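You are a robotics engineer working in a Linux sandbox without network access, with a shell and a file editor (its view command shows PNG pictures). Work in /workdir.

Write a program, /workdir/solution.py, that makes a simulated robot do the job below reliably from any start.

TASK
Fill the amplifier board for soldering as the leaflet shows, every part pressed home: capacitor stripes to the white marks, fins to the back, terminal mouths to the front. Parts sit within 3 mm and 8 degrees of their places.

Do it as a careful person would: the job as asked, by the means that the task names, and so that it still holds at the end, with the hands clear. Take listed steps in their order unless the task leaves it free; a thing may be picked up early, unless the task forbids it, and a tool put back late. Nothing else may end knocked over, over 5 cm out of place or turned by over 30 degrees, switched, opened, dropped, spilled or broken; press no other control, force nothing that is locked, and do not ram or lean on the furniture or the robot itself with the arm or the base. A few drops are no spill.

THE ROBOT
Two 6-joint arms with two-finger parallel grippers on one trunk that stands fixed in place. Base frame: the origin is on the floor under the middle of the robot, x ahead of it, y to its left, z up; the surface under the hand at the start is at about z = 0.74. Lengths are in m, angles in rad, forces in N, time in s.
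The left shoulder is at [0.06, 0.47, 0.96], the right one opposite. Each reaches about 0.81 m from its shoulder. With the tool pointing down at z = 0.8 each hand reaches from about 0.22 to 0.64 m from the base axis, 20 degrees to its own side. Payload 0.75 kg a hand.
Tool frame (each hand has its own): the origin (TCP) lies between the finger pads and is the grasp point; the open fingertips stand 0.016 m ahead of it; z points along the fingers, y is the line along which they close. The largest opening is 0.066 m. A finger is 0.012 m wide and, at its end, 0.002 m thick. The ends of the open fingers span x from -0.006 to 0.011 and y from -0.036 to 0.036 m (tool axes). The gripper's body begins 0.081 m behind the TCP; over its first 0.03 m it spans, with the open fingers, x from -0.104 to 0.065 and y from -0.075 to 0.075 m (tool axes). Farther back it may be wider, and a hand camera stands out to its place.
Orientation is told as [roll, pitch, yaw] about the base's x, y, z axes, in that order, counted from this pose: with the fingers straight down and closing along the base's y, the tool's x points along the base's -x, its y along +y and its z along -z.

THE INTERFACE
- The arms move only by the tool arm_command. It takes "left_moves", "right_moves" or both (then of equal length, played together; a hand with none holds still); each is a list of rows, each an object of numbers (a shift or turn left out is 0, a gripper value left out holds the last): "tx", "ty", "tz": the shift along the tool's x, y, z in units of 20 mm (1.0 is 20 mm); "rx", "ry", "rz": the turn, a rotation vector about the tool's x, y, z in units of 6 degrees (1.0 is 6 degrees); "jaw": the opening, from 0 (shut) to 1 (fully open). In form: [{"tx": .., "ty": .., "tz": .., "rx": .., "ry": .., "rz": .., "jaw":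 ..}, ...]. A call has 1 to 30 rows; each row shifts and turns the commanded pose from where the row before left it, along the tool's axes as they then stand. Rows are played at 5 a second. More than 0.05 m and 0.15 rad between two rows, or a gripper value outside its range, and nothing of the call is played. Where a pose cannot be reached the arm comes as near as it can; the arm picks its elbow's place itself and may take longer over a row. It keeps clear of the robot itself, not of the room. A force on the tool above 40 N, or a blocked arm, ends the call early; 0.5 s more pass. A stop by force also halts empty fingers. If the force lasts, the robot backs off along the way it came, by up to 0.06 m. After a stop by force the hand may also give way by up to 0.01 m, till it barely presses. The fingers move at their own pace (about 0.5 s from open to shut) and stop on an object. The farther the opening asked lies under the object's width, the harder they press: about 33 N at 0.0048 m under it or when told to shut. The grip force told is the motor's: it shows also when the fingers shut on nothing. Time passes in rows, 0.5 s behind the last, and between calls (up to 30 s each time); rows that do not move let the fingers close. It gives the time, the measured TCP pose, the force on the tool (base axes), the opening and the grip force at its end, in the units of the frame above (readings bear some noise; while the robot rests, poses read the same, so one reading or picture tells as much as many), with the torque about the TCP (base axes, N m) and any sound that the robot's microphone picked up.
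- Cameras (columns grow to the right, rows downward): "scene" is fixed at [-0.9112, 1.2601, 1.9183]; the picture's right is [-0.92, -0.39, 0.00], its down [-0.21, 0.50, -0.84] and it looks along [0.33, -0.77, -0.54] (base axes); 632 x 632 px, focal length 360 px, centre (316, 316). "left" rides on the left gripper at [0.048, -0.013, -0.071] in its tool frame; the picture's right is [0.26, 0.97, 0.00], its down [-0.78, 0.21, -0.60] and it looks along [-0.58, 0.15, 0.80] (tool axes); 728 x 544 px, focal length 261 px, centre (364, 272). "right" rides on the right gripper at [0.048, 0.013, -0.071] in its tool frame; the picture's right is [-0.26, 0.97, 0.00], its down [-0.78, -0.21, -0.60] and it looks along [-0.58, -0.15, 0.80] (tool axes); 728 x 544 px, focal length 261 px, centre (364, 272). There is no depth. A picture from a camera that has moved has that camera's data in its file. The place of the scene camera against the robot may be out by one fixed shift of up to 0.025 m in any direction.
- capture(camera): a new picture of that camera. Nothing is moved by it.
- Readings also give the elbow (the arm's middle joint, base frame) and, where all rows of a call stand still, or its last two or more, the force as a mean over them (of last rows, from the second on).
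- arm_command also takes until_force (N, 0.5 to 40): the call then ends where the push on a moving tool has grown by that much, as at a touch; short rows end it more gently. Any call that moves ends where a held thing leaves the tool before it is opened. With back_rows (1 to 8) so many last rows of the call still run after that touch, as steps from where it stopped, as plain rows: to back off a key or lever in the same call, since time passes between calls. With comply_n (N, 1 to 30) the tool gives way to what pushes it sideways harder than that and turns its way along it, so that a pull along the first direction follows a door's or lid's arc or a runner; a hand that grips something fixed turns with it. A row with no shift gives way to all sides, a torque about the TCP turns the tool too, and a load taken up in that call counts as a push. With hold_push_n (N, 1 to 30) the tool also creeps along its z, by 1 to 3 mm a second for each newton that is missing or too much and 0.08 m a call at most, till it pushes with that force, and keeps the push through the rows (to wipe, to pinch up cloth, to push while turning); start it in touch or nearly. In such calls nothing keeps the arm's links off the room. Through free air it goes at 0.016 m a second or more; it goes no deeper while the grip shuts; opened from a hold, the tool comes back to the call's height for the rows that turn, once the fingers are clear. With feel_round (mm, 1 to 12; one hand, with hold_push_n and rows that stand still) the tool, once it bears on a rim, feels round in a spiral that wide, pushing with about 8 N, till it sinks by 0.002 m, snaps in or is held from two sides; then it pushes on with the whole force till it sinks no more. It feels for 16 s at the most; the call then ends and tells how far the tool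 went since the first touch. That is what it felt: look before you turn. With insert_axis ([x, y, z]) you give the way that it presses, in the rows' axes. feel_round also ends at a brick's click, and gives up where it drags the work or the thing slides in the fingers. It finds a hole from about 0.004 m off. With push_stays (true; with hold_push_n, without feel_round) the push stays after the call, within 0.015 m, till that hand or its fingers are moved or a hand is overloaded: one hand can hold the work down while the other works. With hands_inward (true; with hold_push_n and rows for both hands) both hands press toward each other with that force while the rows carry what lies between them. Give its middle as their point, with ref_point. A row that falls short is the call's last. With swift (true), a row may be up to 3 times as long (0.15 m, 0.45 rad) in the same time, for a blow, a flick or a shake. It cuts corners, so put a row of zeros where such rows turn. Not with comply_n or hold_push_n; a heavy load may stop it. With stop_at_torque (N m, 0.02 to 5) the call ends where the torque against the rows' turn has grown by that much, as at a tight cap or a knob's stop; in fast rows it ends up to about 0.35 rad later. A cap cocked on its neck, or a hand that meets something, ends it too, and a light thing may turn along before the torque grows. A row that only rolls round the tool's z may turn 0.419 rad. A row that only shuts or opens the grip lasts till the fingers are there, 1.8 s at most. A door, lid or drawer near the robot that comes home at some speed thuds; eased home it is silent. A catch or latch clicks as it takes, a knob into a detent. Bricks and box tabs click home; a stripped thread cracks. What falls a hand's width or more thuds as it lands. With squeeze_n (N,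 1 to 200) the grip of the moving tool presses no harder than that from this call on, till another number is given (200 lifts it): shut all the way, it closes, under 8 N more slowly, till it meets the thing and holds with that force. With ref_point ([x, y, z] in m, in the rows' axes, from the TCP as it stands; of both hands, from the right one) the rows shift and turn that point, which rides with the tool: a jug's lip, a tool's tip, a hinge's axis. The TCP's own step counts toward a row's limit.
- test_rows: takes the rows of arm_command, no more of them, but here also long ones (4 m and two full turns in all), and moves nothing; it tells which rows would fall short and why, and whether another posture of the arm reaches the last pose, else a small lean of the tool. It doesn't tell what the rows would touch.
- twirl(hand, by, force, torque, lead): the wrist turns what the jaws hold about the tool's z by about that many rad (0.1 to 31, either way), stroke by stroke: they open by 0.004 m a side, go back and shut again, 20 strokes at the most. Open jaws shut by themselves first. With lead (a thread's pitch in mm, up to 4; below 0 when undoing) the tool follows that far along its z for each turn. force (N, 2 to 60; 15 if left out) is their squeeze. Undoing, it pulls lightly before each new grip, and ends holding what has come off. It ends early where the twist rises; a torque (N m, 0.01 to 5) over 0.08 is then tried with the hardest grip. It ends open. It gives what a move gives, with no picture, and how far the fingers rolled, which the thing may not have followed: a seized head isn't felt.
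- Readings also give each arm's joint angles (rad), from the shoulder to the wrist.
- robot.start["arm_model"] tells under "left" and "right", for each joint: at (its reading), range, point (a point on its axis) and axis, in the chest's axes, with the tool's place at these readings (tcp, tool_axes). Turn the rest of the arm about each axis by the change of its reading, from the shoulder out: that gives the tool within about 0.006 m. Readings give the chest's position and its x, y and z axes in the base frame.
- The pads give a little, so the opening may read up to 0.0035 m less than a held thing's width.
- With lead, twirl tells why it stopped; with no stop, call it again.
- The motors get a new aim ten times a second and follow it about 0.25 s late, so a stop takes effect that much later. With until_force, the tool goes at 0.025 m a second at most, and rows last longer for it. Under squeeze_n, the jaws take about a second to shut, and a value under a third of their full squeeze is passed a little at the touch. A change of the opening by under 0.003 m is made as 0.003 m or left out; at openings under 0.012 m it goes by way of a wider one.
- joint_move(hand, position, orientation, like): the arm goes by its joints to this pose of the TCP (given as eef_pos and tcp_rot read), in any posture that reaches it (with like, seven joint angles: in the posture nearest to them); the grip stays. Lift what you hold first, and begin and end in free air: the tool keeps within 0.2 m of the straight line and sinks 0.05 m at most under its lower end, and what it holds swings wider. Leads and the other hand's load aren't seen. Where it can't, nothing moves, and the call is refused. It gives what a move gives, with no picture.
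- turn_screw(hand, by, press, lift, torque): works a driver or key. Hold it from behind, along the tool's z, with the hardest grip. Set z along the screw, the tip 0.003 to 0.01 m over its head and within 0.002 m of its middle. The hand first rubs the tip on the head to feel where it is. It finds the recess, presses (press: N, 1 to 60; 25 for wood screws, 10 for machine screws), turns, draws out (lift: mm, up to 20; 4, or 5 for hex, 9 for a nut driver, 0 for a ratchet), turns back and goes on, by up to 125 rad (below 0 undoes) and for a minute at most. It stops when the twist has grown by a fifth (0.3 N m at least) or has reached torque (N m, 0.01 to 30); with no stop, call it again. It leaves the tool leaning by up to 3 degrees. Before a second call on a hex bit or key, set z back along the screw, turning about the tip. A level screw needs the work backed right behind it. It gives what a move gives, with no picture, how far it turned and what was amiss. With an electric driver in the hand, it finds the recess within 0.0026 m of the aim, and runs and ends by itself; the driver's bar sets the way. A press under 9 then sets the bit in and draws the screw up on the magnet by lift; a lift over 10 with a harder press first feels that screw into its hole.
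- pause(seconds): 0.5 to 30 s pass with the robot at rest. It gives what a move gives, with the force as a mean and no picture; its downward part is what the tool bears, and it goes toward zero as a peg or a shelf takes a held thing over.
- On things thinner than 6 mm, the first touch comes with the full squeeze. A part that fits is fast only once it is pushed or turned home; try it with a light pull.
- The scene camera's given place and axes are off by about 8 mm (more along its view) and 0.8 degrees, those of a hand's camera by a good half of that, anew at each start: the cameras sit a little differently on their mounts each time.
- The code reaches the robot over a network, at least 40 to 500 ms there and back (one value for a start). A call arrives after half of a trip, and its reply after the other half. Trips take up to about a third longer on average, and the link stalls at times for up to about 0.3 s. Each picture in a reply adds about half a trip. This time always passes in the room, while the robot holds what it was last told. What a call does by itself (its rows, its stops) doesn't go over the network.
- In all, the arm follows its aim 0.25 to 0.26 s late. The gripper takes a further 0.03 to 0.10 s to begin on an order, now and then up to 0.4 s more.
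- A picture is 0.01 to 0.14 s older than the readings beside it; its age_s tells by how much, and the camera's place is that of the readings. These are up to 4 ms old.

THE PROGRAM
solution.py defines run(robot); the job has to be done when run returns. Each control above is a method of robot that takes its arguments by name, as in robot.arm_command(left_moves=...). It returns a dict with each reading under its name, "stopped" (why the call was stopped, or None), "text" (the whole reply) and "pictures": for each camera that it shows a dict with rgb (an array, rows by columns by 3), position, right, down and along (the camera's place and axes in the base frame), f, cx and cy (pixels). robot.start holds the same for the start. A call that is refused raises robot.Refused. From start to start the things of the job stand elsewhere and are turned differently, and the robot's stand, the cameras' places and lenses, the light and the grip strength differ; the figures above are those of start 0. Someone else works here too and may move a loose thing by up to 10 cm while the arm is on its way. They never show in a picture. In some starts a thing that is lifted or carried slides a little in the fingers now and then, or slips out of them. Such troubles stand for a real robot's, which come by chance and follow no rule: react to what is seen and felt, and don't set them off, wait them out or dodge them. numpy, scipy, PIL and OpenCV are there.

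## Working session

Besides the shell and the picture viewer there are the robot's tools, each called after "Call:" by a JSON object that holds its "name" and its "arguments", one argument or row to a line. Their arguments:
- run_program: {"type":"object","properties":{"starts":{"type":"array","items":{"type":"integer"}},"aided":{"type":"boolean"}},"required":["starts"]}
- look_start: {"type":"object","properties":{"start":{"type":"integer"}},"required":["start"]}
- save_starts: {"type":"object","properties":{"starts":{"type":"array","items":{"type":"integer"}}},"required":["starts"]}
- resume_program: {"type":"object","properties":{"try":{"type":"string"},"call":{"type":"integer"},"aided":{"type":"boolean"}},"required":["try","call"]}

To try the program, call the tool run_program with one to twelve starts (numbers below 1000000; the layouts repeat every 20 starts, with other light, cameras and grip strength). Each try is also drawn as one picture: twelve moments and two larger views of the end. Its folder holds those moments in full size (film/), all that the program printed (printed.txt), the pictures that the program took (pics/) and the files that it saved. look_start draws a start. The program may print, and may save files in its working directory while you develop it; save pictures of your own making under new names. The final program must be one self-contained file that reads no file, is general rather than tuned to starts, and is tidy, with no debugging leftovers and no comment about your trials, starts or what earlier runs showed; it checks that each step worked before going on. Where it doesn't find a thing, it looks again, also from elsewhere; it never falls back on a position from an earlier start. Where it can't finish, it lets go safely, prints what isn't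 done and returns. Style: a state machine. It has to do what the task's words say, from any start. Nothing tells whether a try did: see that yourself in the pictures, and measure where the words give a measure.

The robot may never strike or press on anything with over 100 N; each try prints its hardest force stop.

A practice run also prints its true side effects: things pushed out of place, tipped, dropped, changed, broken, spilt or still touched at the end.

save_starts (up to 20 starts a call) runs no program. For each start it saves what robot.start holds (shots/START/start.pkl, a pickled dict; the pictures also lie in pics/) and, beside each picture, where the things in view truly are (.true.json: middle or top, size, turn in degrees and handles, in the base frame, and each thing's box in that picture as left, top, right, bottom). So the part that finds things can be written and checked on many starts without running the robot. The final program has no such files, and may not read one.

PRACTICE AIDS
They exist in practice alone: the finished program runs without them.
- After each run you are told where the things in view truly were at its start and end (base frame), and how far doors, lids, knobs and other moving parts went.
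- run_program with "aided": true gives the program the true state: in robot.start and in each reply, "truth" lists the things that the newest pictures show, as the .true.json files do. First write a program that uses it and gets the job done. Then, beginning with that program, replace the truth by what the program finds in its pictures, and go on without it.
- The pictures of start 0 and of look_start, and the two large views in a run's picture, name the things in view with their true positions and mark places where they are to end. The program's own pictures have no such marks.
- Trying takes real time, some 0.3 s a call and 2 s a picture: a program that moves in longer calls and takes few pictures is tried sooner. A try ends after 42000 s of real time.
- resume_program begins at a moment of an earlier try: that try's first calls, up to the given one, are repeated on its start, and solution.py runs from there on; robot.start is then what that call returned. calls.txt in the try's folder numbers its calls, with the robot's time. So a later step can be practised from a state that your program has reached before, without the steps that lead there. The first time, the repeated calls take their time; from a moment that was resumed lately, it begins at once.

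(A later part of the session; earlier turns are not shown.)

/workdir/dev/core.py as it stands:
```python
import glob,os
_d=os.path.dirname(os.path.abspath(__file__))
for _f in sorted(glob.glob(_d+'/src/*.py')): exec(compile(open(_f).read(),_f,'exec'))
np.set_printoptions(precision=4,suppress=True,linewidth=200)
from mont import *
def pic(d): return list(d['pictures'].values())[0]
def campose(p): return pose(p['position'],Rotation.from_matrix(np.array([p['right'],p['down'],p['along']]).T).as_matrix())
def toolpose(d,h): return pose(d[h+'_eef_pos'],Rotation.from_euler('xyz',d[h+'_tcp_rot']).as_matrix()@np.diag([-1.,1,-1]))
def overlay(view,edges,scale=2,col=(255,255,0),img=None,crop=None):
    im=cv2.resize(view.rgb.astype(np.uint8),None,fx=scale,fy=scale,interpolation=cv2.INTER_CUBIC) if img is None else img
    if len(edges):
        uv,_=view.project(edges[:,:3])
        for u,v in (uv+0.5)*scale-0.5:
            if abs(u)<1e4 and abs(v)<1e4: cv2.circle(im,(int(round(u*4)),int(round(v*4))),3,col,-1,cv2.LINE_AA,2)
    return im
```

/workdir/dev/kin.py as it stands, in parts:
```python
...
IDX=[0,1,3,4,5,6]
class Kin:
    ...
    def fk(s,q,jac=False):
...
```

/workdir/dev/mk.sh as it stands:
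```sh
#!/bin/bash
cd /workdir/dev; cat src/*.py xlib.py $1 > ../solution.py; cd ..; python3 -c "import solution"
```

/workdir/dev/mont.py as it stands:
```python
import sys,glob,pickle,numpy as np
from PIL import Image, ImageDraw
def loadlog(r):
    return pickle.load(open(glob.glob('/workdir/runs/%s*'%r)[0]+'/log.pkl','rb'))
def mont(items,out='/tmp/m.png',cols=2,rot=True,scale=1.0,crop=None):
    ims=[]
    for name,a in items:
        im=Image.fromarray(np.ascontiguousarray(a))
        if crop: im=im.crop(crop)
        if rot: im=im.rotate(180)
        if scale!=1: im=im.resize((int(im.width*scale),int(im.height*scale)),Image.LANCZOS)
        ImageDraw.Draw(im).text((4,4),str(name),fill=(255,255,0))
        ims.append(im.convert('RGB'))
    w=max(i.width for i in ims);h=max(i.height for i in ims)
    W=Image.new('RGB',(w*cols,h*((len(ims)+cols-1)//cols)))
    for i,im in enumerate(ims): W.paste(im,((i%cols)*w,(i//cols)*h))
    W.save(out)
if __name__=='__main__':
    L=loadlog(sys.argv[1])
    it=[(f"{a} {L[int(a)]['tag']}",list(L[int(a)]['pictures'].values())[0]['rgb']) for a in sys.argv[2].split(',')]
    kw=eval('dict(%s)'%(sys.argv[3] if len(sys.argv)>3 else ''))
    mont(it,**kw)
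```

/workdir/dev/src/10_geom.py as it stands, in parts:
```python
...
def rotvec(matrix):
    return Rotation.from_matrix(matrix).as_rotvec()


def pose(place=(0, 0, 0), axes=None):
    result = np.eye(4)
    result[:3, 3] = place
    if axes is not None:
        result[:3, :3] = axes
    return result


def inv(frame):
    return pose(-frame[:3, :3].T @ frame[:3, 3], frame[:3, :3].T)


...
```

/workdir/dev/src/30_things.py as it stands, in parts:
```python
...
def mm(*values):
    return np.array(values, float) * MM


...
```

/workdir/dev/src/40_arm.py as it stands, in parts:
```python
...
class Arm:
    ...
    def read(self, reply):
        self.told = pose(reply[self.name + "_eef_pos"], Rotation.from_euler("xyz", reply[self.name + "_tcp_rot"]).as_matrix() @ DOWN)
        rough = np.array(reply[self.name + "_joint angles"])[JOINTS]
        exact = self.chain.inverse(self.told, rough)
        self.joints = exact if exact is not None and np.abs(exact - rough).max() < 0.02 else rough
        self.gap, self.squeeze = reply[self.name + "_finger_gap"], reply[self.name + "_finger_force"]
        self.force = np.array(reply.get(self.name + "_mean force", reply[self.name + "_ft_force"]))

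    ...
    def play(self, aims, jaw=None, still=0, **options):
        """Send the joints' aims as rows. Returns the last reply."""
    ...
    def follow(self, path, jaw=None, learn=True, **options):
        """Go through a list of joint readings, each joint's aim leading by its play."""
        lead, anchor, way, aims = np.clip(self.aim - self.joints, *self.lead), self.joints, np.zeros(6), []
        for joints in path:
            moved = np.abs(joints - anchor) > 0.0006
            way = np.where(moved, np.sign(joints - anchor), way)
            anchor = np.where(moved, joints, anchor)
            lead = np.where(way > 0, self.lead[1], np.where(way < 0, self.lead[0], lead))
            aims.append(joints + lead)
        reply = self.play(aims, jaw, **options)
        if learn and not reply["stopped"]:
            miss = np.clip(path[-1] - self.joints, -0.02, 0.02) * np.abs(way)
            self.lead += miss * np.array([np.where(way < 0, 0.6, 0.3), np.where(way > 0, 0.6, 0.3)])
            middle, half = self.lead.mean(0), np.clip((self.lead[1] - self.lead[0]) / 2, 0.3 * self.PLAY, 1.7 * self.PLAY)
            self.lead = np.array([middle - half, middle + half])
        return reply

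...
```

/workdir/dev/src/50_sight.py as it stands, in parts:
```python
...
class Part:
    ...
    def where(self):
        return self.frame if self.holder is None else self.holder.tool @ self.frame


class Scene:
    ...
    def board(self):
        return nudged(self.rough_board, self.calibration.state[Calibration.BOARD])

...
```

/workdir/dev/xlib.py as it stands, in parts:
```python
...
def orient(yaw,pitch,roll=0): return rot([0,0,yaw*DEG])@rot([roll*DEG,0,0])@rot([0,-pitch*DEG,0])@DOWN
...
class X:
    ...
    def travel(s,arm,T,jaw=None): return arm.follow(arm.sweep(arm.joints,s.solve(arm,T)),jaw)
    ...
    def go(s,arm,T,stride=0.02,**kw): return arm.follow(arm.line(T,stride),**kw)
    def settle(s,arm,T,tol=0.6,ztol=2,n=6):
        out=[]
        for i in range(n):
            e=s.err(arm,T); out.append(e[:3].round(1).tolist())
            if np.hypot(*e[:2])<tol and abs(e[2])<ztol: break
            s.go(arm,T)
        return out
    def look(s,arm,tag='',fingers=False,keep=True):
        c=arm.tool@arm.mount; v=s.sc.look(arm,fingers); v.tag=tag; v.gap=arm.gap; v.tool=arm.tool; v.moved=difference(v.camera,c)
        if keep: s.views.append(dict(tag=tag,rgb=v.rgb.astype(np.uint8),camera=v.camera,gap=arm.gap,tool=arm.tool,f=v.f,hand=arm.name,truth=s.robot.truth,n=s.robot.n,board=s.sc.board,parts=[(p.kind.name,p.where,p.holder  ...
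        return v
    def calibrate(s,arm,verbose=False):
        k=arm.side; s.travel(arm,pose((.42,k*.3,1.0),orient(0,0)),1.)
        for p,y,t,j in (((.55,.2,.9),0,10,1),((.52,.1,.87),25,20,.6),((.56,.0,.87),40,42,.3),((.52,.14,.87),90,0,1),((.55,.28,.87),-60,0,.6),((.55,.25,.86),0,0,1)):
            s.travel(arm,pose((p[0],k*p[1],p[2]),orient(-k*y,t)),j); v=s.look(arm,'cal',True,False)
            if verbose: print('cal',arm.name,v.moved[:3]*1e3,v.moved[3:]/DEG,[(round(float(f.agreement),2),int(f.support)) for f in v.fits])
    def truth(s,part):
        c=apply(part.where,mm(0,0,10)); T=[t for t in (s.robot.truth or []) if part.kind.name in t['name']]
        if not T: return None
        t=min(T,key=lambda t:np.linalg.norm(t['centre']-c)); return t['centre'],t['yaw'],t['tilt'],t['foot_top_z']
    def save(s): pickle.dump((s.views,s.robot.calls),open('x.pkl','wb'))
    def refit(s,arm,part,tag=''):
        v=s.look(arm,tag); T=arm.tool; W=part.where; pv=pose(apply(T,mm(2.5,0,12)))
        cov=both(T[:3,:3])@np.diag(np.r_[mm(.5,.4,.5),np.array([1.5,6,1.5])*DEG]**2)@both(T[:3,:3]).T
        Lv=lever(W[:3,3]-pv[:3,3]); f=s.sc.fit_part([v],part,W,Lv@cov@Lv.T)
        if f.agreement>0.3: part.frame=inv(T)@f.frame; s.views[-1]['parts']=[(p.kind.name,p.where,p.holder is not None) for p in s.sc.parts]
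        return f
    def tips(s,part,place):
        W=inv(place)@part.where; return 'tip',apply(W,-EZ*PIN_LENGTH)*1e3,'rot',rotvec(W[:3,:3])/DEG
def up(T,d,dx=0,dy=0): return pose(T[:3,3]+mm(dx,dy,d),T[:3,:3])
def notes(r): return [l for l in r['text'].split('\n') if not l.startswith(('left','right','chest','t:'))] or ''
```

```bash
cd /workdir/dev; cat > st4.py <<'E'
from core import *
from kin import Kin,IDX
am,ch,out=pickle.load(open('../runs/008_start2/id.pkl','rb'))
np.set_printoptions(precision=1)
for h,tags in(('left',('j0','j1')),('right',('j5',))):
    K=Kin({'arm_model':am,'chest position':ch},h); O=[o for o in out if o[0]==h]; c0=O[0][2]; last=O[0][3]['t']
    for k,o in enumerate(O):
        dt=o[3]['t']-last; last=o[3]['t']
        if o[1] not in tags or k%1: continue
        if o[1]=='j1' and k>85 or o[1]=='j0' and k>30 or o[1]=='j5' and k>245: continue
        q=np.array(o[3][h+'_joint angles'])[IDX]; T=toolpose(o[3],h); pc,Rc=K.fk(o[2])
        print(o[1],'%5.0f'%((o[2]-c0).sum()*1e3),((q-c0)*1e3).round().astype(int),(T[:3,3]-pc)*1e3,rotvec(T[:3,:3]@Rc.T)*1e3,o[3][h+'_ft_force'],round(dt,1))
E
python3 st4.py
```

```text
j0     1 [-6  4 -3  9  2  7] [ 1.3  1.7 -1.3] [-6.1  6.1 14.6] [-4.7, 1.9, 0.4] 0.8
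j0     2 [-4  4 -3  9  2  1] [ 1.1  1.3 -1.3] [-5.9  7.1 10.6] [-3.6, 2.2, -0.4] 0.8
j0     3 [-4  4 -3  9  2  1] [ 1.4  1.8 -1.3] [-5.9  7.1 11.6] [-3.9, 3.4, -0.5] 0.7
j0     4 [-3  5 -5  9  2  1] [ 1.3  1.3 -1. ] [-5.9  7.1 10.6] [0.1, -0.9, -0.1] 0.8
j0     5 [-1  5 -5  9  2  1] [ 1.1  0.8 -1.2] [-6.   6.1 10.6] [-0.6, 0.8, -0.1] 0.8
j0     6 [-1  5 -5  9  2  1] [ 1.3  1.3 -1.2] [-6.   6.1 11.6] [-1.4, 1.0, -0.1] 0.8
j0     7 [-1  5 -5  9  2  1] [ 1.6  1.8 -1.2] [-6.   6.1 12.6] [-0.7, 0.8, 0.0] 0.8
j0     8 [-1  5 -5  9  2  1] [ 1.9  2.3 -1.2] [-6.   6.1 13.6] [-1.0, 1.2, 0.6] 0.7
j0     9 [ 1  5 -5  9  2  1] [ 1.6  2.2 -1.2] [-6.   6.2 12.6] [-0.8, 1.0, 0.4] 0.8
j0    10 [ 3  5 -5  9  2  1] [ 1.8  1.8 -1.2] [-6.   6.2 11.6] [-2.0, 0.4, 0.7] 0.8
j0    11 [ 4  5 -5  9  2  1] [ 1.7  1.8 -1.2] [-6.   6.2 10.6] [-0.9, 0.6, -0.4] 0.8
j0    12 [ 6  5 -5  9  0  1] [ 1.5  1.3 -1.3] [-6.2  5.2 10.5] [0.0, 0.3, 0.9] 0.7
j0    11 [ 6  5 -5  9  0  1] [ 1.2  0.9 -1.3] [-6.2  5.2  9.5] [0.0, -0.5, 0.4] 0.8
j0    10 [ 6  5 -5  9  0  1] [ 0.9  0.4 -1.3] [-6.2  5.2  8.5] [-0.4, 0.6, 0.3] 0.8
j0     9 [ 6  5 -5  9  0  1] [ 0.6 -0.1 -1.3] [-6.2  5.2  7.5] [-0.9, 0.0, 0.4] 0.8
j0     8 [ 6  5 -5  9  0  1] [ 0.4 -0.5 -1.3] [-6.2  5.2  6.5] [0.9, 0.1, 1.0] 0.8
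j0     7 [ 6  5 -5  9  0  1] [ 0.1 -1.  -1.3] [-6.2  5.2  5.5] [0.3, -1.1, 0.6] 0.7
j0     6 [ 6  5 -5  9  0  1] [-0.1 -1.5 -1.3] [-6.2  5.2  4.5] [0.0, -0.8, 0.7] 0.8
j0     5 [ 6  5 -5  9  0  1] [-0.3 -2.  -1.3] [-6.2  5.2  3.5] [-0.3, -0.5, 0.5] 0.8
j0     4 [ 6  5 -5  9  0  0] [-0.6 -2.4 -1.3] [-6.2  5.2  0.5] [-0.6, -0.5, 0.1] 0.8
j0     3 [ 6  5 -5  9  0 -2] [-0.9 -2.9 -1.3] [-6.4  4.2 -2.5] [0.6, -0.5, -0.1] 0.8
j0     2 [ 6  5 -5  9  0 -2] [-1.2 -3.4 -1.3] [-6.4  4.2 -3.5] [0.4, -0.8, 1.2] 0.7
j0     1 [ 6  5 -5  9  0 -4] [-1.4 -3.8 -1.3] [-6.4  4.2 -6.5] [0.4, -0.3, 0.4] 0.8
j0     0 [ 6  4 -6  9  9 -4] [-2.5 -3.7 -0.1] [-3.3  9.7 -7.4] [-5.2, 3.3, 0.0] 0.8
j0    -1 [ 6  4 -8  9  9 -4] [-2.7 -4.3 -0. ] [-3.3  9.7 -8.4] [-5.7, 2.7, 0.0] 0.8
j0    -2 [ 4  4 -8  9  9 -4] [-2.1 -3.9  0.1] [-5.7  8.1 -7.4] [-1.8, 1.7, 0.2] 0.8
j0    -3 [ 4  4 -8  9  9 -4] [-2.4 -4.4  0.1] [-5.7  8.1 -8.4] [-2.7, -0.6, 0.6] 0.7
j0    -4 [ 1  4 -8  9  9 -4] [-2.5 -3.9 -0. ] [-5.7  8.1 -7.4] [-3.0, 1.1, -0.2] 0.8
j1     3 [ -4   5 -11   9   4  -2] [2.6 0.3 2.3] [-10.4  -1.1   5.5] [1.1, 0.3, 1.0] 0.7
j1     6 [-4 11 -8  9  9 -2] [0.9 1.1 0.3] [-3.5  9.1  5.6] [-4.3, 3.1, -0.4] 0.8
j1     9 [-4 12 -8  9  9 -2] [0.6 1.1 0.5] [-4.7  8.5  5.6] [-4.7, 1.7, 0.5] 0.8
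j1    12 [-4 12 -8  9  6 -2] [1.7 0.5 2.2] [-8.8  2.3  5.6] [-2.3, 1.3, 0.2] 0.8
j1    15 [-4 14 -6  9  2 -2] [1.9 0.5 2.4] [-10.3  -0.4   5.6] [-2.7, 2.1, 0.4] 0.9
j1    18 [-4 18 -6  9  4 -2] [1.5 0.5 1.8] [-9.8  2.8  5.7] [-0.9, 0.7, 1.1] 0.7
j1    21 [-4 19 -6  9  4 -2] [1.7 0.5 2.5] [-9.1  0.8  4.6] [-2.2, 2.0, 1.1] 0.8
j1    24 [-4 21 -6  9  0 -2] [2.2 0.2 3.3] [-10.6  -1.8   4.7] [0.7, 0.3, 0.9] 0.8
j1    27 [-4 30 -8  9 11 -2] [0.8 0.9 1. ] [-5.8  8.7  5.6] [-5.4, 2.5, 0.2] 0.8
j1    30 [ -4  30 -10   9   6  -2] [1.9 0.4 2.7] [-8.1  1.2  5.6] [0.0, 0.0, 0.6] 0.8
j1    33 [-4 32 -3  9  0 -2] [1.7 0.5 2.3] [-9.6 -1.4  5.6] [1.7, -0.3, 1.3] 0.8
j1    36 [-4 39 -6  9 11 -2] [0.3 1.2 1.1] [-3.8  8.9  5.5] [-5.4, 3.3, -0.4] 0.7
j1    39 [-4 39 -8  9  9 -2] [0.9 0.9 2.3] [-7.2  6.7  5.6] [-3.6, 1.7, 0.8] 0.8
j1    42 [-4 39 -8  9  4 -2] [2.3 0.2 3.8] [-11.5  -0.5   5.7] [0.0, -0.6, 0.4] 0.8
j1    39 [-4 40 -6  9  6 -2] [1.5 0.6 1.7] [-7.9  2.7  5.6] [-4.0, 2.0, 0.3] 0.9
j1    36 [-4 42 -8  9  9 -2] [ 0.2  1.2 -0.4] [-3.4 10.9  5.5] [-3.9, 3.0, -0.9] 0.8
j1    33 [-4 42 -8  9  2 -2] [ 1.5  0.7 -2.5] [-6.1  7.1  5.6] [0.7, -0.5, -0.1] 1.0
j1    30 [-4 42 -8  9  7 -2] [ 0.4  1.1 -3.9] [-3.1 12.5  5.6] [-3.6, 1.6, -0.6] 0.8
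j1    27 [ -4  42 -10   9  11  -2] [-0.3  1.5 -5. ] [ 1.  18.7  5.5] [-3.6, 1.0, -0.3] 0.7
j1    24 [ -4  42 -17   9  16  -2] [ 0.4  1.2 -4.4] [ 0.2 19.7  5.5] [-1.8, 1.3, -0.7] 0.9
j1    21 [ -4  42 -18   9  11  -2] [ 0.8  0.7 -5.8] [-1.5 15.7  5.6] [2.1, -0.5, -1.1] 0.9
j1    18 [ -3  42 -17   9   6  -2] [ 0.9 -0.3 -8. ] [ 0.3 14.2  3.5] [2.7, -1.9, -1.1] 0.8
j1    15 [ -3  42 -15   9  13  -2] [-0.5  0.5 -9.6] [ 4.  23.6  3.5] [0.6, -0.8, -0.9] 0.7
j1    12 [ -3  42 -17   9  11  -2] [ -0.5   0.6 -11.2] [ 5.3 25.2  3.5] [3.6, -1.9, -1.3] 0.8
j1     9 [ -3  39 -11   9   6  -2] [ -0.5   0.8 -12. ] [ 5.1 24.   3.5] [4.8, -3.5, -2.4] 0.9
j1     6 [-3 35 -8  7  4 -2] [ -1.    1.1 -13.3] [ 6.3 24.6  3.5] [1.9, -1.6, -1.7] 0.8
j1     3 [-3 35 -8  7  9 -2] [ -2.1   1.8 -14.8] [ 9.8 33.   3.5] [0.3, -1.0, -2.6] 0.7
j1     0 [ -3  35 -11   7  14  -2] [ -2.6   2.3 -15.3] [13.6 37.2  3.4] [0.7, -0.9, -2.3] 0.8
j1    -3 [ -3  32 -11   7   9  -2] [ -1.1   1.5 -14.9] [ 9.3 29.7  3.5] [2.9, -0.9, -1.7] 0.8
j1    -6 [ -3  28 -11   7  13   0] [ -1.9   1.9 -15.1] [13.1 33.9  3.4] [1.4, -1.3, -1.7] 0.8
j1    -9 [ -3  19 -11   9   4   0] [ -0.2   0.1 -11.7] [ 1.9 22.5  5.5] [5.7, -2.9, -1.5] 0.8
j1   -12 [ -3  19 -11  10   7   0] [ -0.9   0.4 -13.3] [ 5.6 25.7  5.5] [1.9, -1.1, -1.9] 0.7
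j1   -15 [ -3  19 -15  10  13   0] [ -1.4   0.9 -14.1] [ 9.7 31.9  5.5] [0.0, 0.2, -1.7] 0.8
j1   -18 [ -3  19 -17   9  16   0] [ -1.4   1.2 -15.1] [10.4 35.7  3.5] [0.6, -0.5, -2.4] 0.8
j1   -21 [ -3   9 -13   7   6   0] [  0.5   0.5 -11.6] [ 3.9 21.4  3.5] [6.2, -2.6, -0.8] 0.7
j5     2 [-2  5 -7  4  7  1] [ 0.7 -0.1 -1. ] [ 0.1  4.  -2.5] [0.7, -0.2, 0.4] 0.8
j5     4 [-2  5 -7  4  7  1] [ 0.7 -0.1 -1. ] [-0.9  3.2 -0.9] [0.9, 0.3, 0.6] 0.7
j5     6 [-2  5 -6  4  7  1] [ 0.4 -0.2 -1.4] [-3.1  4.   0.6] [2.7, 1.7, 0.4] 0.8
j5     8 [-2  5 -6  4  7  1] [ 0.4 -0.2 -1.4] [-4.1  3.3  2.1] [2.2, 3.0, 0.4] 0.8
j5    10 [-2  5 -6  4  7  1] [ 0.4 -0.2 -1.4] [-5.2  2.5  3.7] [-0.4, 0.8, -0.2] 0.8
j5    12 [-2  5 -6  4  7  1] [ 0.4 -0.2 -1.4] [-6.2  1.7  5.2] [-0.7, -0.4, 0.0] 0.8
j5    14 [ 0  5 -2 -2 -1 15] [ 0.9 -0.7 -2.5] [-2.3 -0.4 -0.7] [1.1, 1.2, 0.6] 0.8
j5    16 [-2  5  0 -2  2 15] [ 0.5 -1.2 -3. ] [-5.7  2.   0.8] [-0.7, -1.0, -0.4] 0.8
j5    18 [-2  5  0 -2  2 15] [ 0.5 -1.2 -3. ] [-6.7  1.2  2.4] [-0.8, -0.8, 0.3] 0.8
j5    20 [-2  5  0 -2  2 15] [ 0.5 -1.2 -3. ] [-7.7  0.4  3.9] [-1.8, -0.5, -0.1] 0.8
j5    18 [-2  5  0 -2  2 15] [ 0.5 -1.2 -3. ] [-6.7  1.2  2.4] [-1.2, -0.8, -0.5] 0.8
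j5    16 [-2  5  0 -2  2 15] [ 0.5 -1.2 -3. ] [-5.7  2.   0.8] [0.2, -1.4, -0.3] 0.7
j5    14 [ 0  5  0 -2  4 15] [ 0.3 -1.1 -3.3] [-5.9  4.4 -0.7] [-3.1, -2.4, 0.5] 0.8
j5    12 [ 0  5  0 -2  6 15] [ 0.1 -1.5 -3.6] [-7.3  8.3 -2.2] [-4.3, -4.2, 0.5] 0.8
j5    10 [-2  5  0 -2  6 15] [ 0.1 -1.4 -3.6] [-6.3  9.1 -3.8] [-1.8, -1.7, 0.0] 0.8
j5     8 [-2  5  0 -2  6 15] [ 0.1 -1.4 -3.6] [-5.3  9.9 -5.3] [-2.1, -2.5, 0.3] 0.8
j5     6 [ 0  5  0 -2  6 15] [ 0.1 -1.4 -3.6] [-4.3 10.7 -6.9] [-1.7, -1.8, 0.5] 0.7
j5     4 [-2  5  0  0 -1  9] [ 0.4 -0.6 -3.3] [ 0.3  6.7 -5.4] [0.3, -0.3, 0.2] 0.8
j5     2 [-2  5  0  7  6  4] [-0.9 -0.9 -4.2] [-1.1 14.5 -5. ] [-1.4, -0.7, 0.4] 0.8
j5    -0 [-2  5  0  7  6  4] [-0.9 -0.9 -4.2] [-0.1 15.2 -6.6] [-1.1, -0.5, -0.2] 0.8
j5    -2 [-2  5 -7  7 18 -3] [-0.8 -1.  -2.1] [-5.2 15.1 -3.6] [-3.7, -4.7, -0.3] 0.8
j5    -4 [-2  5 -7  7 18 -3] [-0.8 -1.1 -2.1] [-4.2 15.9 -5.1] [-5.0, -4.7, 0.0] 0.7
j5    -6 [ -2   5  -7  11  14 -10] [-0.5 -0.3 -1.9] [-2.  12.6 -0.9] [-1.5, -2.7, -0.4] 0.8
j5    -8 [ -2   5  -7  11  13 -10] [-0.4 -0.2 -1.7] [-1.  13.3 -2.5] [-1.6, -0.5, 0.7] 0.8
j5   -10 [ -2   5  -7  11  13 -10] [-0.4 -0.2 -1.7] [-0.  14.1 -4. ] [-1.5, -1.2, 0.1] 0.8
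j5   -12 [ -2   5  -7  11  13 -19] [-0.3 -0.2 -1.7] [-2.7 10.8 -1. ] [-0.7, -0.1, 0.4] 0.7
j5   -14 [ -2   5  -7  11  13 -19] [-0.4 -0.2 -1.7] [-1.7 11.6 -2.6] [-1.4, -2.8, -0.9] 0.8
```

```bash
cd /workdir/dev; python3 - <<'E'
s=open('src/40_arm.py').read()
s=s.replace("miss = np.clip(path[-1] - self.joints, -0.02, 0.02) * np.abs(way)","miss = np.clip(path[-1] - self.joints, -0.012, 0.012) * np.abs(way)").replace("np.where(way < 0, 0.6, 0.3), np.where(way > 0, 0.6, 0.3)","np.where(way < 0, 0.4, 0.15), np.where(way > 0, 0.4, 0.15)")
open('src/40_arm.py','w').write(s)
E
cat > x3.py <<'E'
def run(robot):
    x=X(robot); a=x.R
    try:
        x.travel(x.L,pose((.35,.45,1.0),orient(0,0)))
        x.calibrate(a)
        part=x.part(.49,-.21); G=pose((.49+.0025,-.21,.7645+.021),orient(0,0))
        x.travel(a,up(G,40),0.55); x.look(a,'hover'); x.settle(a,up(G,20))
        x.go(a,G,0.006); x.settle(a,G)
        a.play([],0,still=1); part.frame=inv(a.tool)@part.frame; part.holder=a
        x.go(a,up(G,10),0.004); x.go(a,up(G,60),0.01); x.refit(a,part,'lifted')
        place=x.sc.board@pose(mm(-43,-117,0)); x.travel(a,up(place@inv(part.frame),40)); x.refit(a,part,'over'); place=x.sc.board@pose(mm(-43,-117,0))
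        def show(t,r): f=x.refit(a,part,t); print('   ',t,*x.tips(part,place),'F',a.force,x.truth(part)[1:],r['t'],notes(r))
        for dx,dy,fr,n in [(0,0,2,12),(0,0,3,12),(1,1,3,20),(-1,-1,3,20),(0,0,2,25)]:
            S=up(place@inv(part.frame),0,dx,dy)
            x.go(a,up(S,22)); x.settle(a,up(S,15),0.5,2.5,5); r=x.go(a,up(S,6),0.003,learn=False); print((dx,dy,fr,n)); show('touch',r)
            r=a.play([],still=2,hold_push_n=n,feel_round=fr); show('felt',r); a.aim=a.joints+np.clip(a.aim-a.joints,*a.lead)
            T=a.tool
            for d in (0,5,10,18):
                r=x.go(a,up(T,d),learn=False); show('pull%d'%d,r)
                if x.tips(part,place)[1][2]>2: break
    finally: x.save()
E
./mk.sh x3.py
```

```text
(no output)
```

Call:
{"name": "run_program", "arguments": {
  "starts": [2],
  "aided": true
}}

```text
start 2: the program ran to its end; ended at 159 s after 114 calls; force stops 0; side effects: ab term0 is still touched; picture: runs/013_start2/film.png
truly, at the start (base frame, m): big capacitor middle [0.64, 0.21, 0.782], turned -90.0 degrees; big capacitor middle [0.64, 0.35, 0.782], turned 90.0 degrees; medium capacitor middle [0.565, 0.21, 0.777], turned -90.0 degrees; medium capacitor middle [0.64, -0.35, 0.777], turned -90.0 degrees; slim capacitor middle [0.49, 0.28, 0.773], turned 90.0 degrees; cement resistor middle [0.49, 0.21, 0.774], turned -90.0 degrees; cement resistor middle [0.565, 0.28, 0.774], turned -90.0 degrees; copper coil middle [0.565, 0.35, 0.772], turned -90.0 degrees; copper coil middle [0.565, -0.21, 0.772], turned -90.0 degrees; finned transistor middle [0.645, 0.28, 0.777], turned -90.0 degrees; finned transistor middle [0.645, -0.21, 0.777], turned -90.0 degrees; speaker relay middle [0.64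, -0.28, 0.774], turned 90.0 degrees; bridge rectifier middle [0.49, 0.35, 0.772], turned -90.0 degrees; terminal block middle [0.49, -0.21, 0.771], turned -90.0 degrees; terminal block middle [0.565, -0.28, 0.771], turned 90.0 degrees; cartridge fuse middle [0.459, -0.045, 0.764], turned -90.0 degrees
truly, at the end (base frame, m): big capacitor middle [0.64, 0.21, 0.782], turned -90.0 degrees; big capacitor middle [0.64, 0.35, 0.782], turned 90.0 degrees; medium capacitor middle [0.565, 0.21, 0.777], turned -90.0 degrees; medium capacitor middle [0.64, -0.35, 0.777], turned -90.0 degrees; slim capacitor middle [0.49, 0.28, 0.773], turned 90.0 degrees; cement resistor middle [0.49, 0.21, 0.774], turned -90.0 degrees; cement resistor middle [0.565, 0.28, 0.774], turned -90.0 degrees; cement resistor middle [0.49, -0.28, 0.774], turned -90.0 degrees; cement resistor middle [0.565, -0.35, 0.774], turned -90.0 degrees; copper coil middle [0.565, 0.35, 0.772], turned -90.0 degrees; finned transistor middle [0.645, 0.28, 0.777], turned -90.0 degrees; finned transistor middle [0.645, -0.21, 0.777], turned -90.0 degrees; speaker relay middle [0.64, -0.28, 0.774], turned 90.0 degrees; bridge rectifier middle [0.49, 0.35, 0.772], turned -90.0 degrees; terminal block middle [0.515, -0.12, 0.809], turned -88.0 degrees; cartridge fuse middle [0.459, -0.045, 0.764], turned -90.0 degrees
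 (-88.0, 1, [0.792, 0.818]) 85.5 ['the right tool went since the first touch: [-0.0018, -0.0011, -0.0005]']
    pull0 tip [-3.52  2.59 -1.15] rot [2.31 3.97 1.24] F [ 6.8  3.2 10.8] (-89.0, 2, [0.792, 0.818]) 86.5 
    pull5 tip [-4.54  1.18 -1.59] rot [2.17 3.4  1.41] F [4.6 2.4 7.9] (-89.0, 2, [0.792, 0.818]) 87.5 
    pull10 tip [-8.54 -0.52  7.79] rot [1.6  6.59 1.48] F [ 3.3  2.3 -1. ] (-89.0, 2, [0.8, 0.827]) 88.5 
(1, 1, 3, 20)
    touch tip [ 1.62 -0.76 -1.51] rot [-1.14 -9.6  -0.67] F [-4.  -0.7  9.1] (-90.0, 10, [0.79, 0.818]) 94.8 
    felt tip [ 1.61  0.08 -4.2 ] rot [ -0.42 -10.69  -0.73] F [-1.33 -0.72  9.65] (-90.0, 11, [0.787, 0.815]) 112.0 ['the right tool went since the first touch: [0.0003, 0.0, -0.0023]']
    pull0 tip [ 1.59  0.3  -3.83] rot [ -0.47 -11.45  -0.5 ] F [ 0.9  0.8 13.5] (-90.0, 11, [0.787, 0.815]) 112.9 
    pull5 tip [ 1.15  0.06 -3.  ] rot [ -0.42 -11.87  -0.62] F [ 8.4  5.8 -2.6] (-90.0, 11, [0.787, 0.815]) 113.9 
    pull10 tip [-0.6   0.11 -2.67] rot [ -0.12 -11.62  -0.64] F [ 6.3  4.1 -6. ] (-90.0, 10, [0.787, 0.815]) 114.9 
    pull18 tip [-2.26 -2.46  7.46] rot [ -0.76 -11.15  -0.68] F [ 0.2  0.1 -1.4] (-90.0, 10, [0.798, 0.826]) 115.8 
(-1, -1, 3, 20)
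    touch tip [-4.47  0.47  0.09] rot [-0.68  0.48  0.01] F [-7.4 -6.3  6.6] (-89.0, 1, [0.792, 0.818]) 122.2 
    felt tip [-1.51  0.77 -4.24] rot [-1.59 -2.3  -0.36] F [-0.54 -1.44  9.64] (-90.0, 3, [0.788, 0.814]) 139.2 ['the right tool went since the first touch: [0.0017, 0.0004, -0.0046]']
    pull0 tip [-1.35  0.53 -4.09] rot [-1.79 -2.45 -0.51] F [-4.  -4.4 14.3] (-90.0, 3, [0.788, 0.814]) 140.1 
    pull5 tip [-1.43  0.28 -3.92] rot [-1.94 -2.33 -0.97] F [-5.4 -5.8  1.4] (-90.0, 3, [0.788, 0.814]) 141.1 
    pull10 tip [-1.54  0.19 -3.83] rot [-2.04 -2.32 -1.06] F [-3.4 -2.5  0.7] (-90.0, 3, [0.788, 0.815]) 142.0 
    pull18 tip [-5.78  2.32  1.77] rot [-2.17 -1.24  0.11] F [-5.2 -3.8 -0.2] (-89.0, 2, [0.794, 0.821]) 143.2 
(0, 0, 2, 25)
    touch tip [-1.07 -0.28 -0.23] rot [ 0.3  -0.33  0.4 ] F [-12.   -7.2   6.8] (-89.0, 2, [0.792, 0.818]) 149.4 
    felt tip [-10.83  -4.32  -0.54] rot [-1.25 -0.02  0.74] F [ 2.09  0.95 12.49] (-89.0, 1, [0.792, 0.818]) 156.8 ['the right tool went since the first touch: [-0.0091, -0.0027, -0.001]']
    pull0 tip [-10.73  -4.24  -0.4 ] rot [-1.08 -0.19  0.81] F [-3.  -3.1  9.4] (-89.0, 1, [0.792, 0.818]) 157.8 
    pull5 tip [-15.44  -4.33   3.47] rot [-1.48  0.4   0.94] F [ 5.9  4.5 -2.5] (-88.0, 1, [0.796, 0.822]) 158.7
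```

```bash
cd /workdir; cat runs/013_start2/printed.txt | head -22
```

```text
(0, 0, 2, 12)
    touch tip [1.31 0.64 1.  ] rot [-0.31 -0.23 -0.06] F [-1.2 -0.5  1.5] (-90.0, 1, [0.793, 0.819]) 41.3 
    felt tip [ 1.3   0.38 -2.03] rot [-1.59  1.37 -0.24] F [-2.77 -3.33  9.05] (-90.0, 3, [0.79, 0.817]) 58.7 ['the right tool went since the first touch: [0.0003, -0.0002, -0.0021]']
    pull0 tip [ 1.21  0.39 -1.7 ] rot [-1.81  1.3  -0.37] F [ -9.  -11.9   8.8] (-90.0, 3, [0.79, 0.817]) 59.7 
    pull5 tip [ 1.28  0.5  -1.52] rot [-1.67  1.07 -0.38] F [ 4.1 -1.2  9.3] (-90.0, 3, [0.79, 0.817]) 60.7 
    pull10 tip [ 1.01  0.3  -1.38] rot [-1.9   1.18 -0.67] F [-2.3 -6.3 -0.4] (-90.0, 3, [0.79, 0.817]) 61.6 
    pull18 tip [-8.95 12.88  3.17] rot [-1.79  2.05  0.64] F [-5.6 -4.2 -1.2] (-88.0, 3, [0.795, 0.822]) 62.6 
(0, 0, 3, 12)
    touch tip [-1.12  3.2  -0.48] rot [ 0.2   0.02 -0.04] F [-6.4 -4.2 16. ] (-89.0, 2, [0.792, 0.818]) 68.6 
    felt tip [-3.66  2.4  -0.97] rot [1.56 4.32 0.95] F [-0.26 -0.5   9.14] (-88.0, 1, [0.792, 0.818]) 85.5 ['the right tool went since the first touch: [-0.0018, -0.0011, -0.0005]']
    pull0 tip [-3.52  2.59 -1.15] rot [2.31 3.97 1.24] F [ 6.8  3.2 10.8] (-89.0, 2, [0.792, 0.818]) 86.5 
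    pull5 tip [-4.54  1.18 -1.59] rot [2.17 3.4  1.41] F [4.6 2.4 7.9] (-89.0, 2, [0.792, 0.818]) 87.5 
    pull10 tip [-8.54 -0.52  7.79] rot [1.6  6.59 1.48] F [ 3.3  2.3 -1. ] (-89.0, 2, [0.8, 0.827]) 88.5 
(1, 1, 3, 20)
    touch tip [ 1.62 -0.76 -1.51] rot [-1.14 -9.6  -0.67] F [-4.  -0.7  9.1] (-90.0, 10, [0.79, 0.818]) 94.8 
    felt tip [ 1.61  0.08 -4.2 ] rot [ -0.42 -10.69  -0.73] F [-1.33 -0.72  9.65] (-90.0, 11, [0.787, 0.815]) 112.0 ['the right tool went since the first touch: [0.0003, 0.0, -0.0023]']
    pull0 tip [ 1.59  0.3  -3.83] rot [ -0.47 -11.45  -0.5 ] F [ 0.9  0.8 13.5] (-90.0, 11, [0.787, 0.815]) 112.9 
    pull5 tip [ 1.15  0.06 -3.  ] rot [ -0.42 -11.87  -0.62] F [ 8.4  5.8 -2.6] (-90.0, 11, [0.787, 0.815]) 113.9 
    pull10 tip [-0.6   0.11 -2.67] rot [ -0.12 -11.62  -0.64] F [ 6.3  4.1 -6. ] (-90.0, 10, [0.787, 0.815]) 114.9 
    pull18 tip [-2.26 -2.46  7.46] rot [ -0.76 -11.15  -0.68] F [ 0.2  0.1 -1.4] (-90.0, 10, [0.798, 0.826]) 115.8 
(-1, -1, 3, 20)
    touch tip [-4.47  0.47  0.09] rot [-0.68  0.48  0.01] F [-7.4 -6.3  6.6] (-89.0, 1, [0.792, 0.818]) 122.2 
```

```bash
cd /workdir/dev; ls -la . src; wc -l src/*.py *.py; cat mk.sh; cat src/00_head.py src/10_geom.py
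```

```text
.:
total 1460
drwxr-xr-x 3 agent agent    4096 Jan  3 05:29 .
drwxr-xr-x 7 agent agent    4096 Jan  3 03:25 ..
-rw-r--r-- 1 agent agent    3966 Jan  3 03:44 ba1.py
-rw-r--r-- 1 agent agent    1125 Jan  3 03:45 ba2.py
-rw-r--r-- 1 agent agent    1675 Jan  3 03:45 ba3.py
-rw-r--r-- 1 agent agent    1721 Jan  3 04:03 ba4.py
-rw-r--r-- 1 agent agent     939 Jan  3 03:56 core.py
-rw-r--r-- 1 agent agent     783 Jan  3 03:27 e1.py
-rw-r--r-- 1 agent agent    1226 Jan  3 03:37 e2.py
-rw-r--r-- 1 agent agent    1002 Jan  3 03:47 e3.py
-rw-r--r-- 1 agent agent     891 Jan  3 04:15 e4.py
-rw-r--r-- 1 agent agent    2101 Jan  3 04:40 em1.py
-rw-r--r-- 1 agent agent    7062 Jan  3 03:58 fing.pkl
-rw-r--r-- 1 agent agent    2540 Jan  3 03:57 fing.py
-rw-r--r-- 1 agent agent    3648 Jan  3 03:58 fing2.py
-rw-r--r-- 1 agent agent    1359 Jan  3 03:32 kin.py
-rw-r--r-- 1 agent agent    2989 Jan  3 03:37 lib0.py
-rwxr-xr-x 1 agent agent     107 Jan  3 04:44 mk.sh
-rw-r--r-- 1 agent agent    1045 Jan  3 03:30 mont.py
-rw-r--r-- 1 agent agent   16772 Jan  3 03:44 obs1.pkl
-rw-r--r-- 1 agent agent   16772 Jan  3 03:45 obs2.pkl
-rw-r--r-- 1 agent agent 1272204 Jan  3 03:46 pcb_ortho.png
-rw-r--r-- 1 agent agent    1350 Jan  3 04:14 plot.py
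-rw-r--r-- 1 agent agent    4719 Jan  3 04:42 pm0.py
-rw-r--r-- 1 agent agent    3995 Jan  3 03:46 poses1.pkl
-rw-r--r-- 1 agent agent    1445 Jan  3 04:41 pv.py
drwxr-xr-x 2 agent agent    4096 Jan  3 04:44 src
-rw-r--r-- 1 agent agent     877 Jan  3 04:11 st1.py
-rw-r--r-- 1 agent agent     827 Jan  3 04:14 st2.py
-rw-r--r-- 1 agent agent     868 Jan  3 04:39 st3.py
-rw-r--r-- 1 agent agent     754 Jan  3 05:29 st4.py
-rw-r--r-- 1 agent agent     742 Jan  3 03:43 vis0.py
-rw-r--r-- 1 agent agent   18284 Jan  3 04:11 wm.pkl
-rw-r--r-- 1 agent agent    5366 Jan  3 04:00 wm0.py
-rw-r--r-- 1 agent agent    1528 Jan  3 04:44 x1.py
-rw-r--r-- 1 agent agent    1272 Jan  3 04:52 x2.py
-rw-r--r-- 1 agent agent    1343 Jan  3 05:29 x3.py
-rw-r--r-- 1 agent agent    4387 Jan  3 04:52 xlib.py
-rw-r--r-- 1 agent agent    1377 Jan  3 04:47 xv.py

src:
total 64
drwxr-xr-x 2 agent agent  4096 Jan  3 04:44 .
drwxr-xr-x 3 agent agent  4096 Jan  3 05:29 ..
-rw-r--r-- 1 agent agent   155 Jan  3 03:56 00_head.py
-rw-r--r-- 1 agent agent  1282 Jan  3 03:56 10_geom.py
-rw-r--r-- 1 agent agent 14525 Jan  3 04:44 20_edges.py
-rw-r--r-- 1 agent agent  8210 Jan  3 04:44 30_things.py
-rw-r--r-- 1 agent agent 10180 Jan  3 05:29 40_arm.py
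-rw-r--r-- 1 agent agent  4783 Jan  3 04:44 50_sight.py
    6 src/00_head.py
   50 src/10_geom.py
  284 src/20_edges.py
  149 src/30_things.py
  211 src/40_arm.py
  105 src/50_sight.py
   73 ba1.py
   21 ba2.py
   28 ba3.py
   32 ba4.py
   15 core.py
   19 e1.py
   14 e2.py
   21 e3.py
   16 e4.py
   31 em1.py
   35 fing.py
   62 fing2.py
   31 kin.py
   61 lib0.py
   22 mont.py
   19 plot.py
   69 pm0.py
   22 pv.py
   14 st1.py
   16 st2.py
   15 st3.py
   12 st4.py
   15 vis0.py
   73 wm0.py
   22 x1.py
   19 x2.py
   21 x3.py
   64 xlib.py
   20 xv.py
 1687 total
#!/bin/bash
cd /workdir/dev; cat src/*.py xlib.py $1 > ../solution.py; cd ..; python3 -c "import solution"
"""Fill the amplifier board as the leaflet shows."""
import cv2
import numpy as np
from scipy import ndimage
from scipy.spatial.transform import Rotation

# ---------------------------------------------------------------- geometry

MM = 0.001
DEG = np.pi / 180
EX, EY, EZ = np.eye(3)


def rot(vector):
    return cv2.Rodrigues(np.asarray(vector, float))[0]


def rotvec(matrix):
    return Rotation.from_matrix(matrix).as_rotvec()


def pose(place=(0, 0, 0), axes=None):
    result = np.eye(4)
    result[:3, 3] = place
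    if axes is not None:
        result[:3, :3] = axes
    return result


def inv(frame):
    return pose(-frame[:3, :3].T @ frame[:3, 3], frame[:3, :3].T)


def apply(frame, points):
    return np.asarray(points, float) @ frame[:3, :3].T + frame[:3, 3]


def nudged(frame, step):
    """The frame shifted by step[:3] and turned about its origin by step[3:], in the parent's axes."""
    return pose(frame[:3, 3] + step[:3], rot(step[3:]) @ frame[:3, :3])


def difference(frame, other):
    """The step that nudges other into frame."""
    return np.r_[frame[:3, 3] - other[:3, 3], rotvec(frame[:3, :3] @ other[:3, :3].T)]


def spread(shift, turn):
    """A covariance for a pose from the standard deviations of its shift and turn."""
    return np.diag(np.r_[np.ones(3) * shift, np.ones(3) * turn] ** 2)


def unit(vector):
    return vector / np.maximum(np.linalg.norm(vector, axis=-1, keepdims=True), 1e-12)
```

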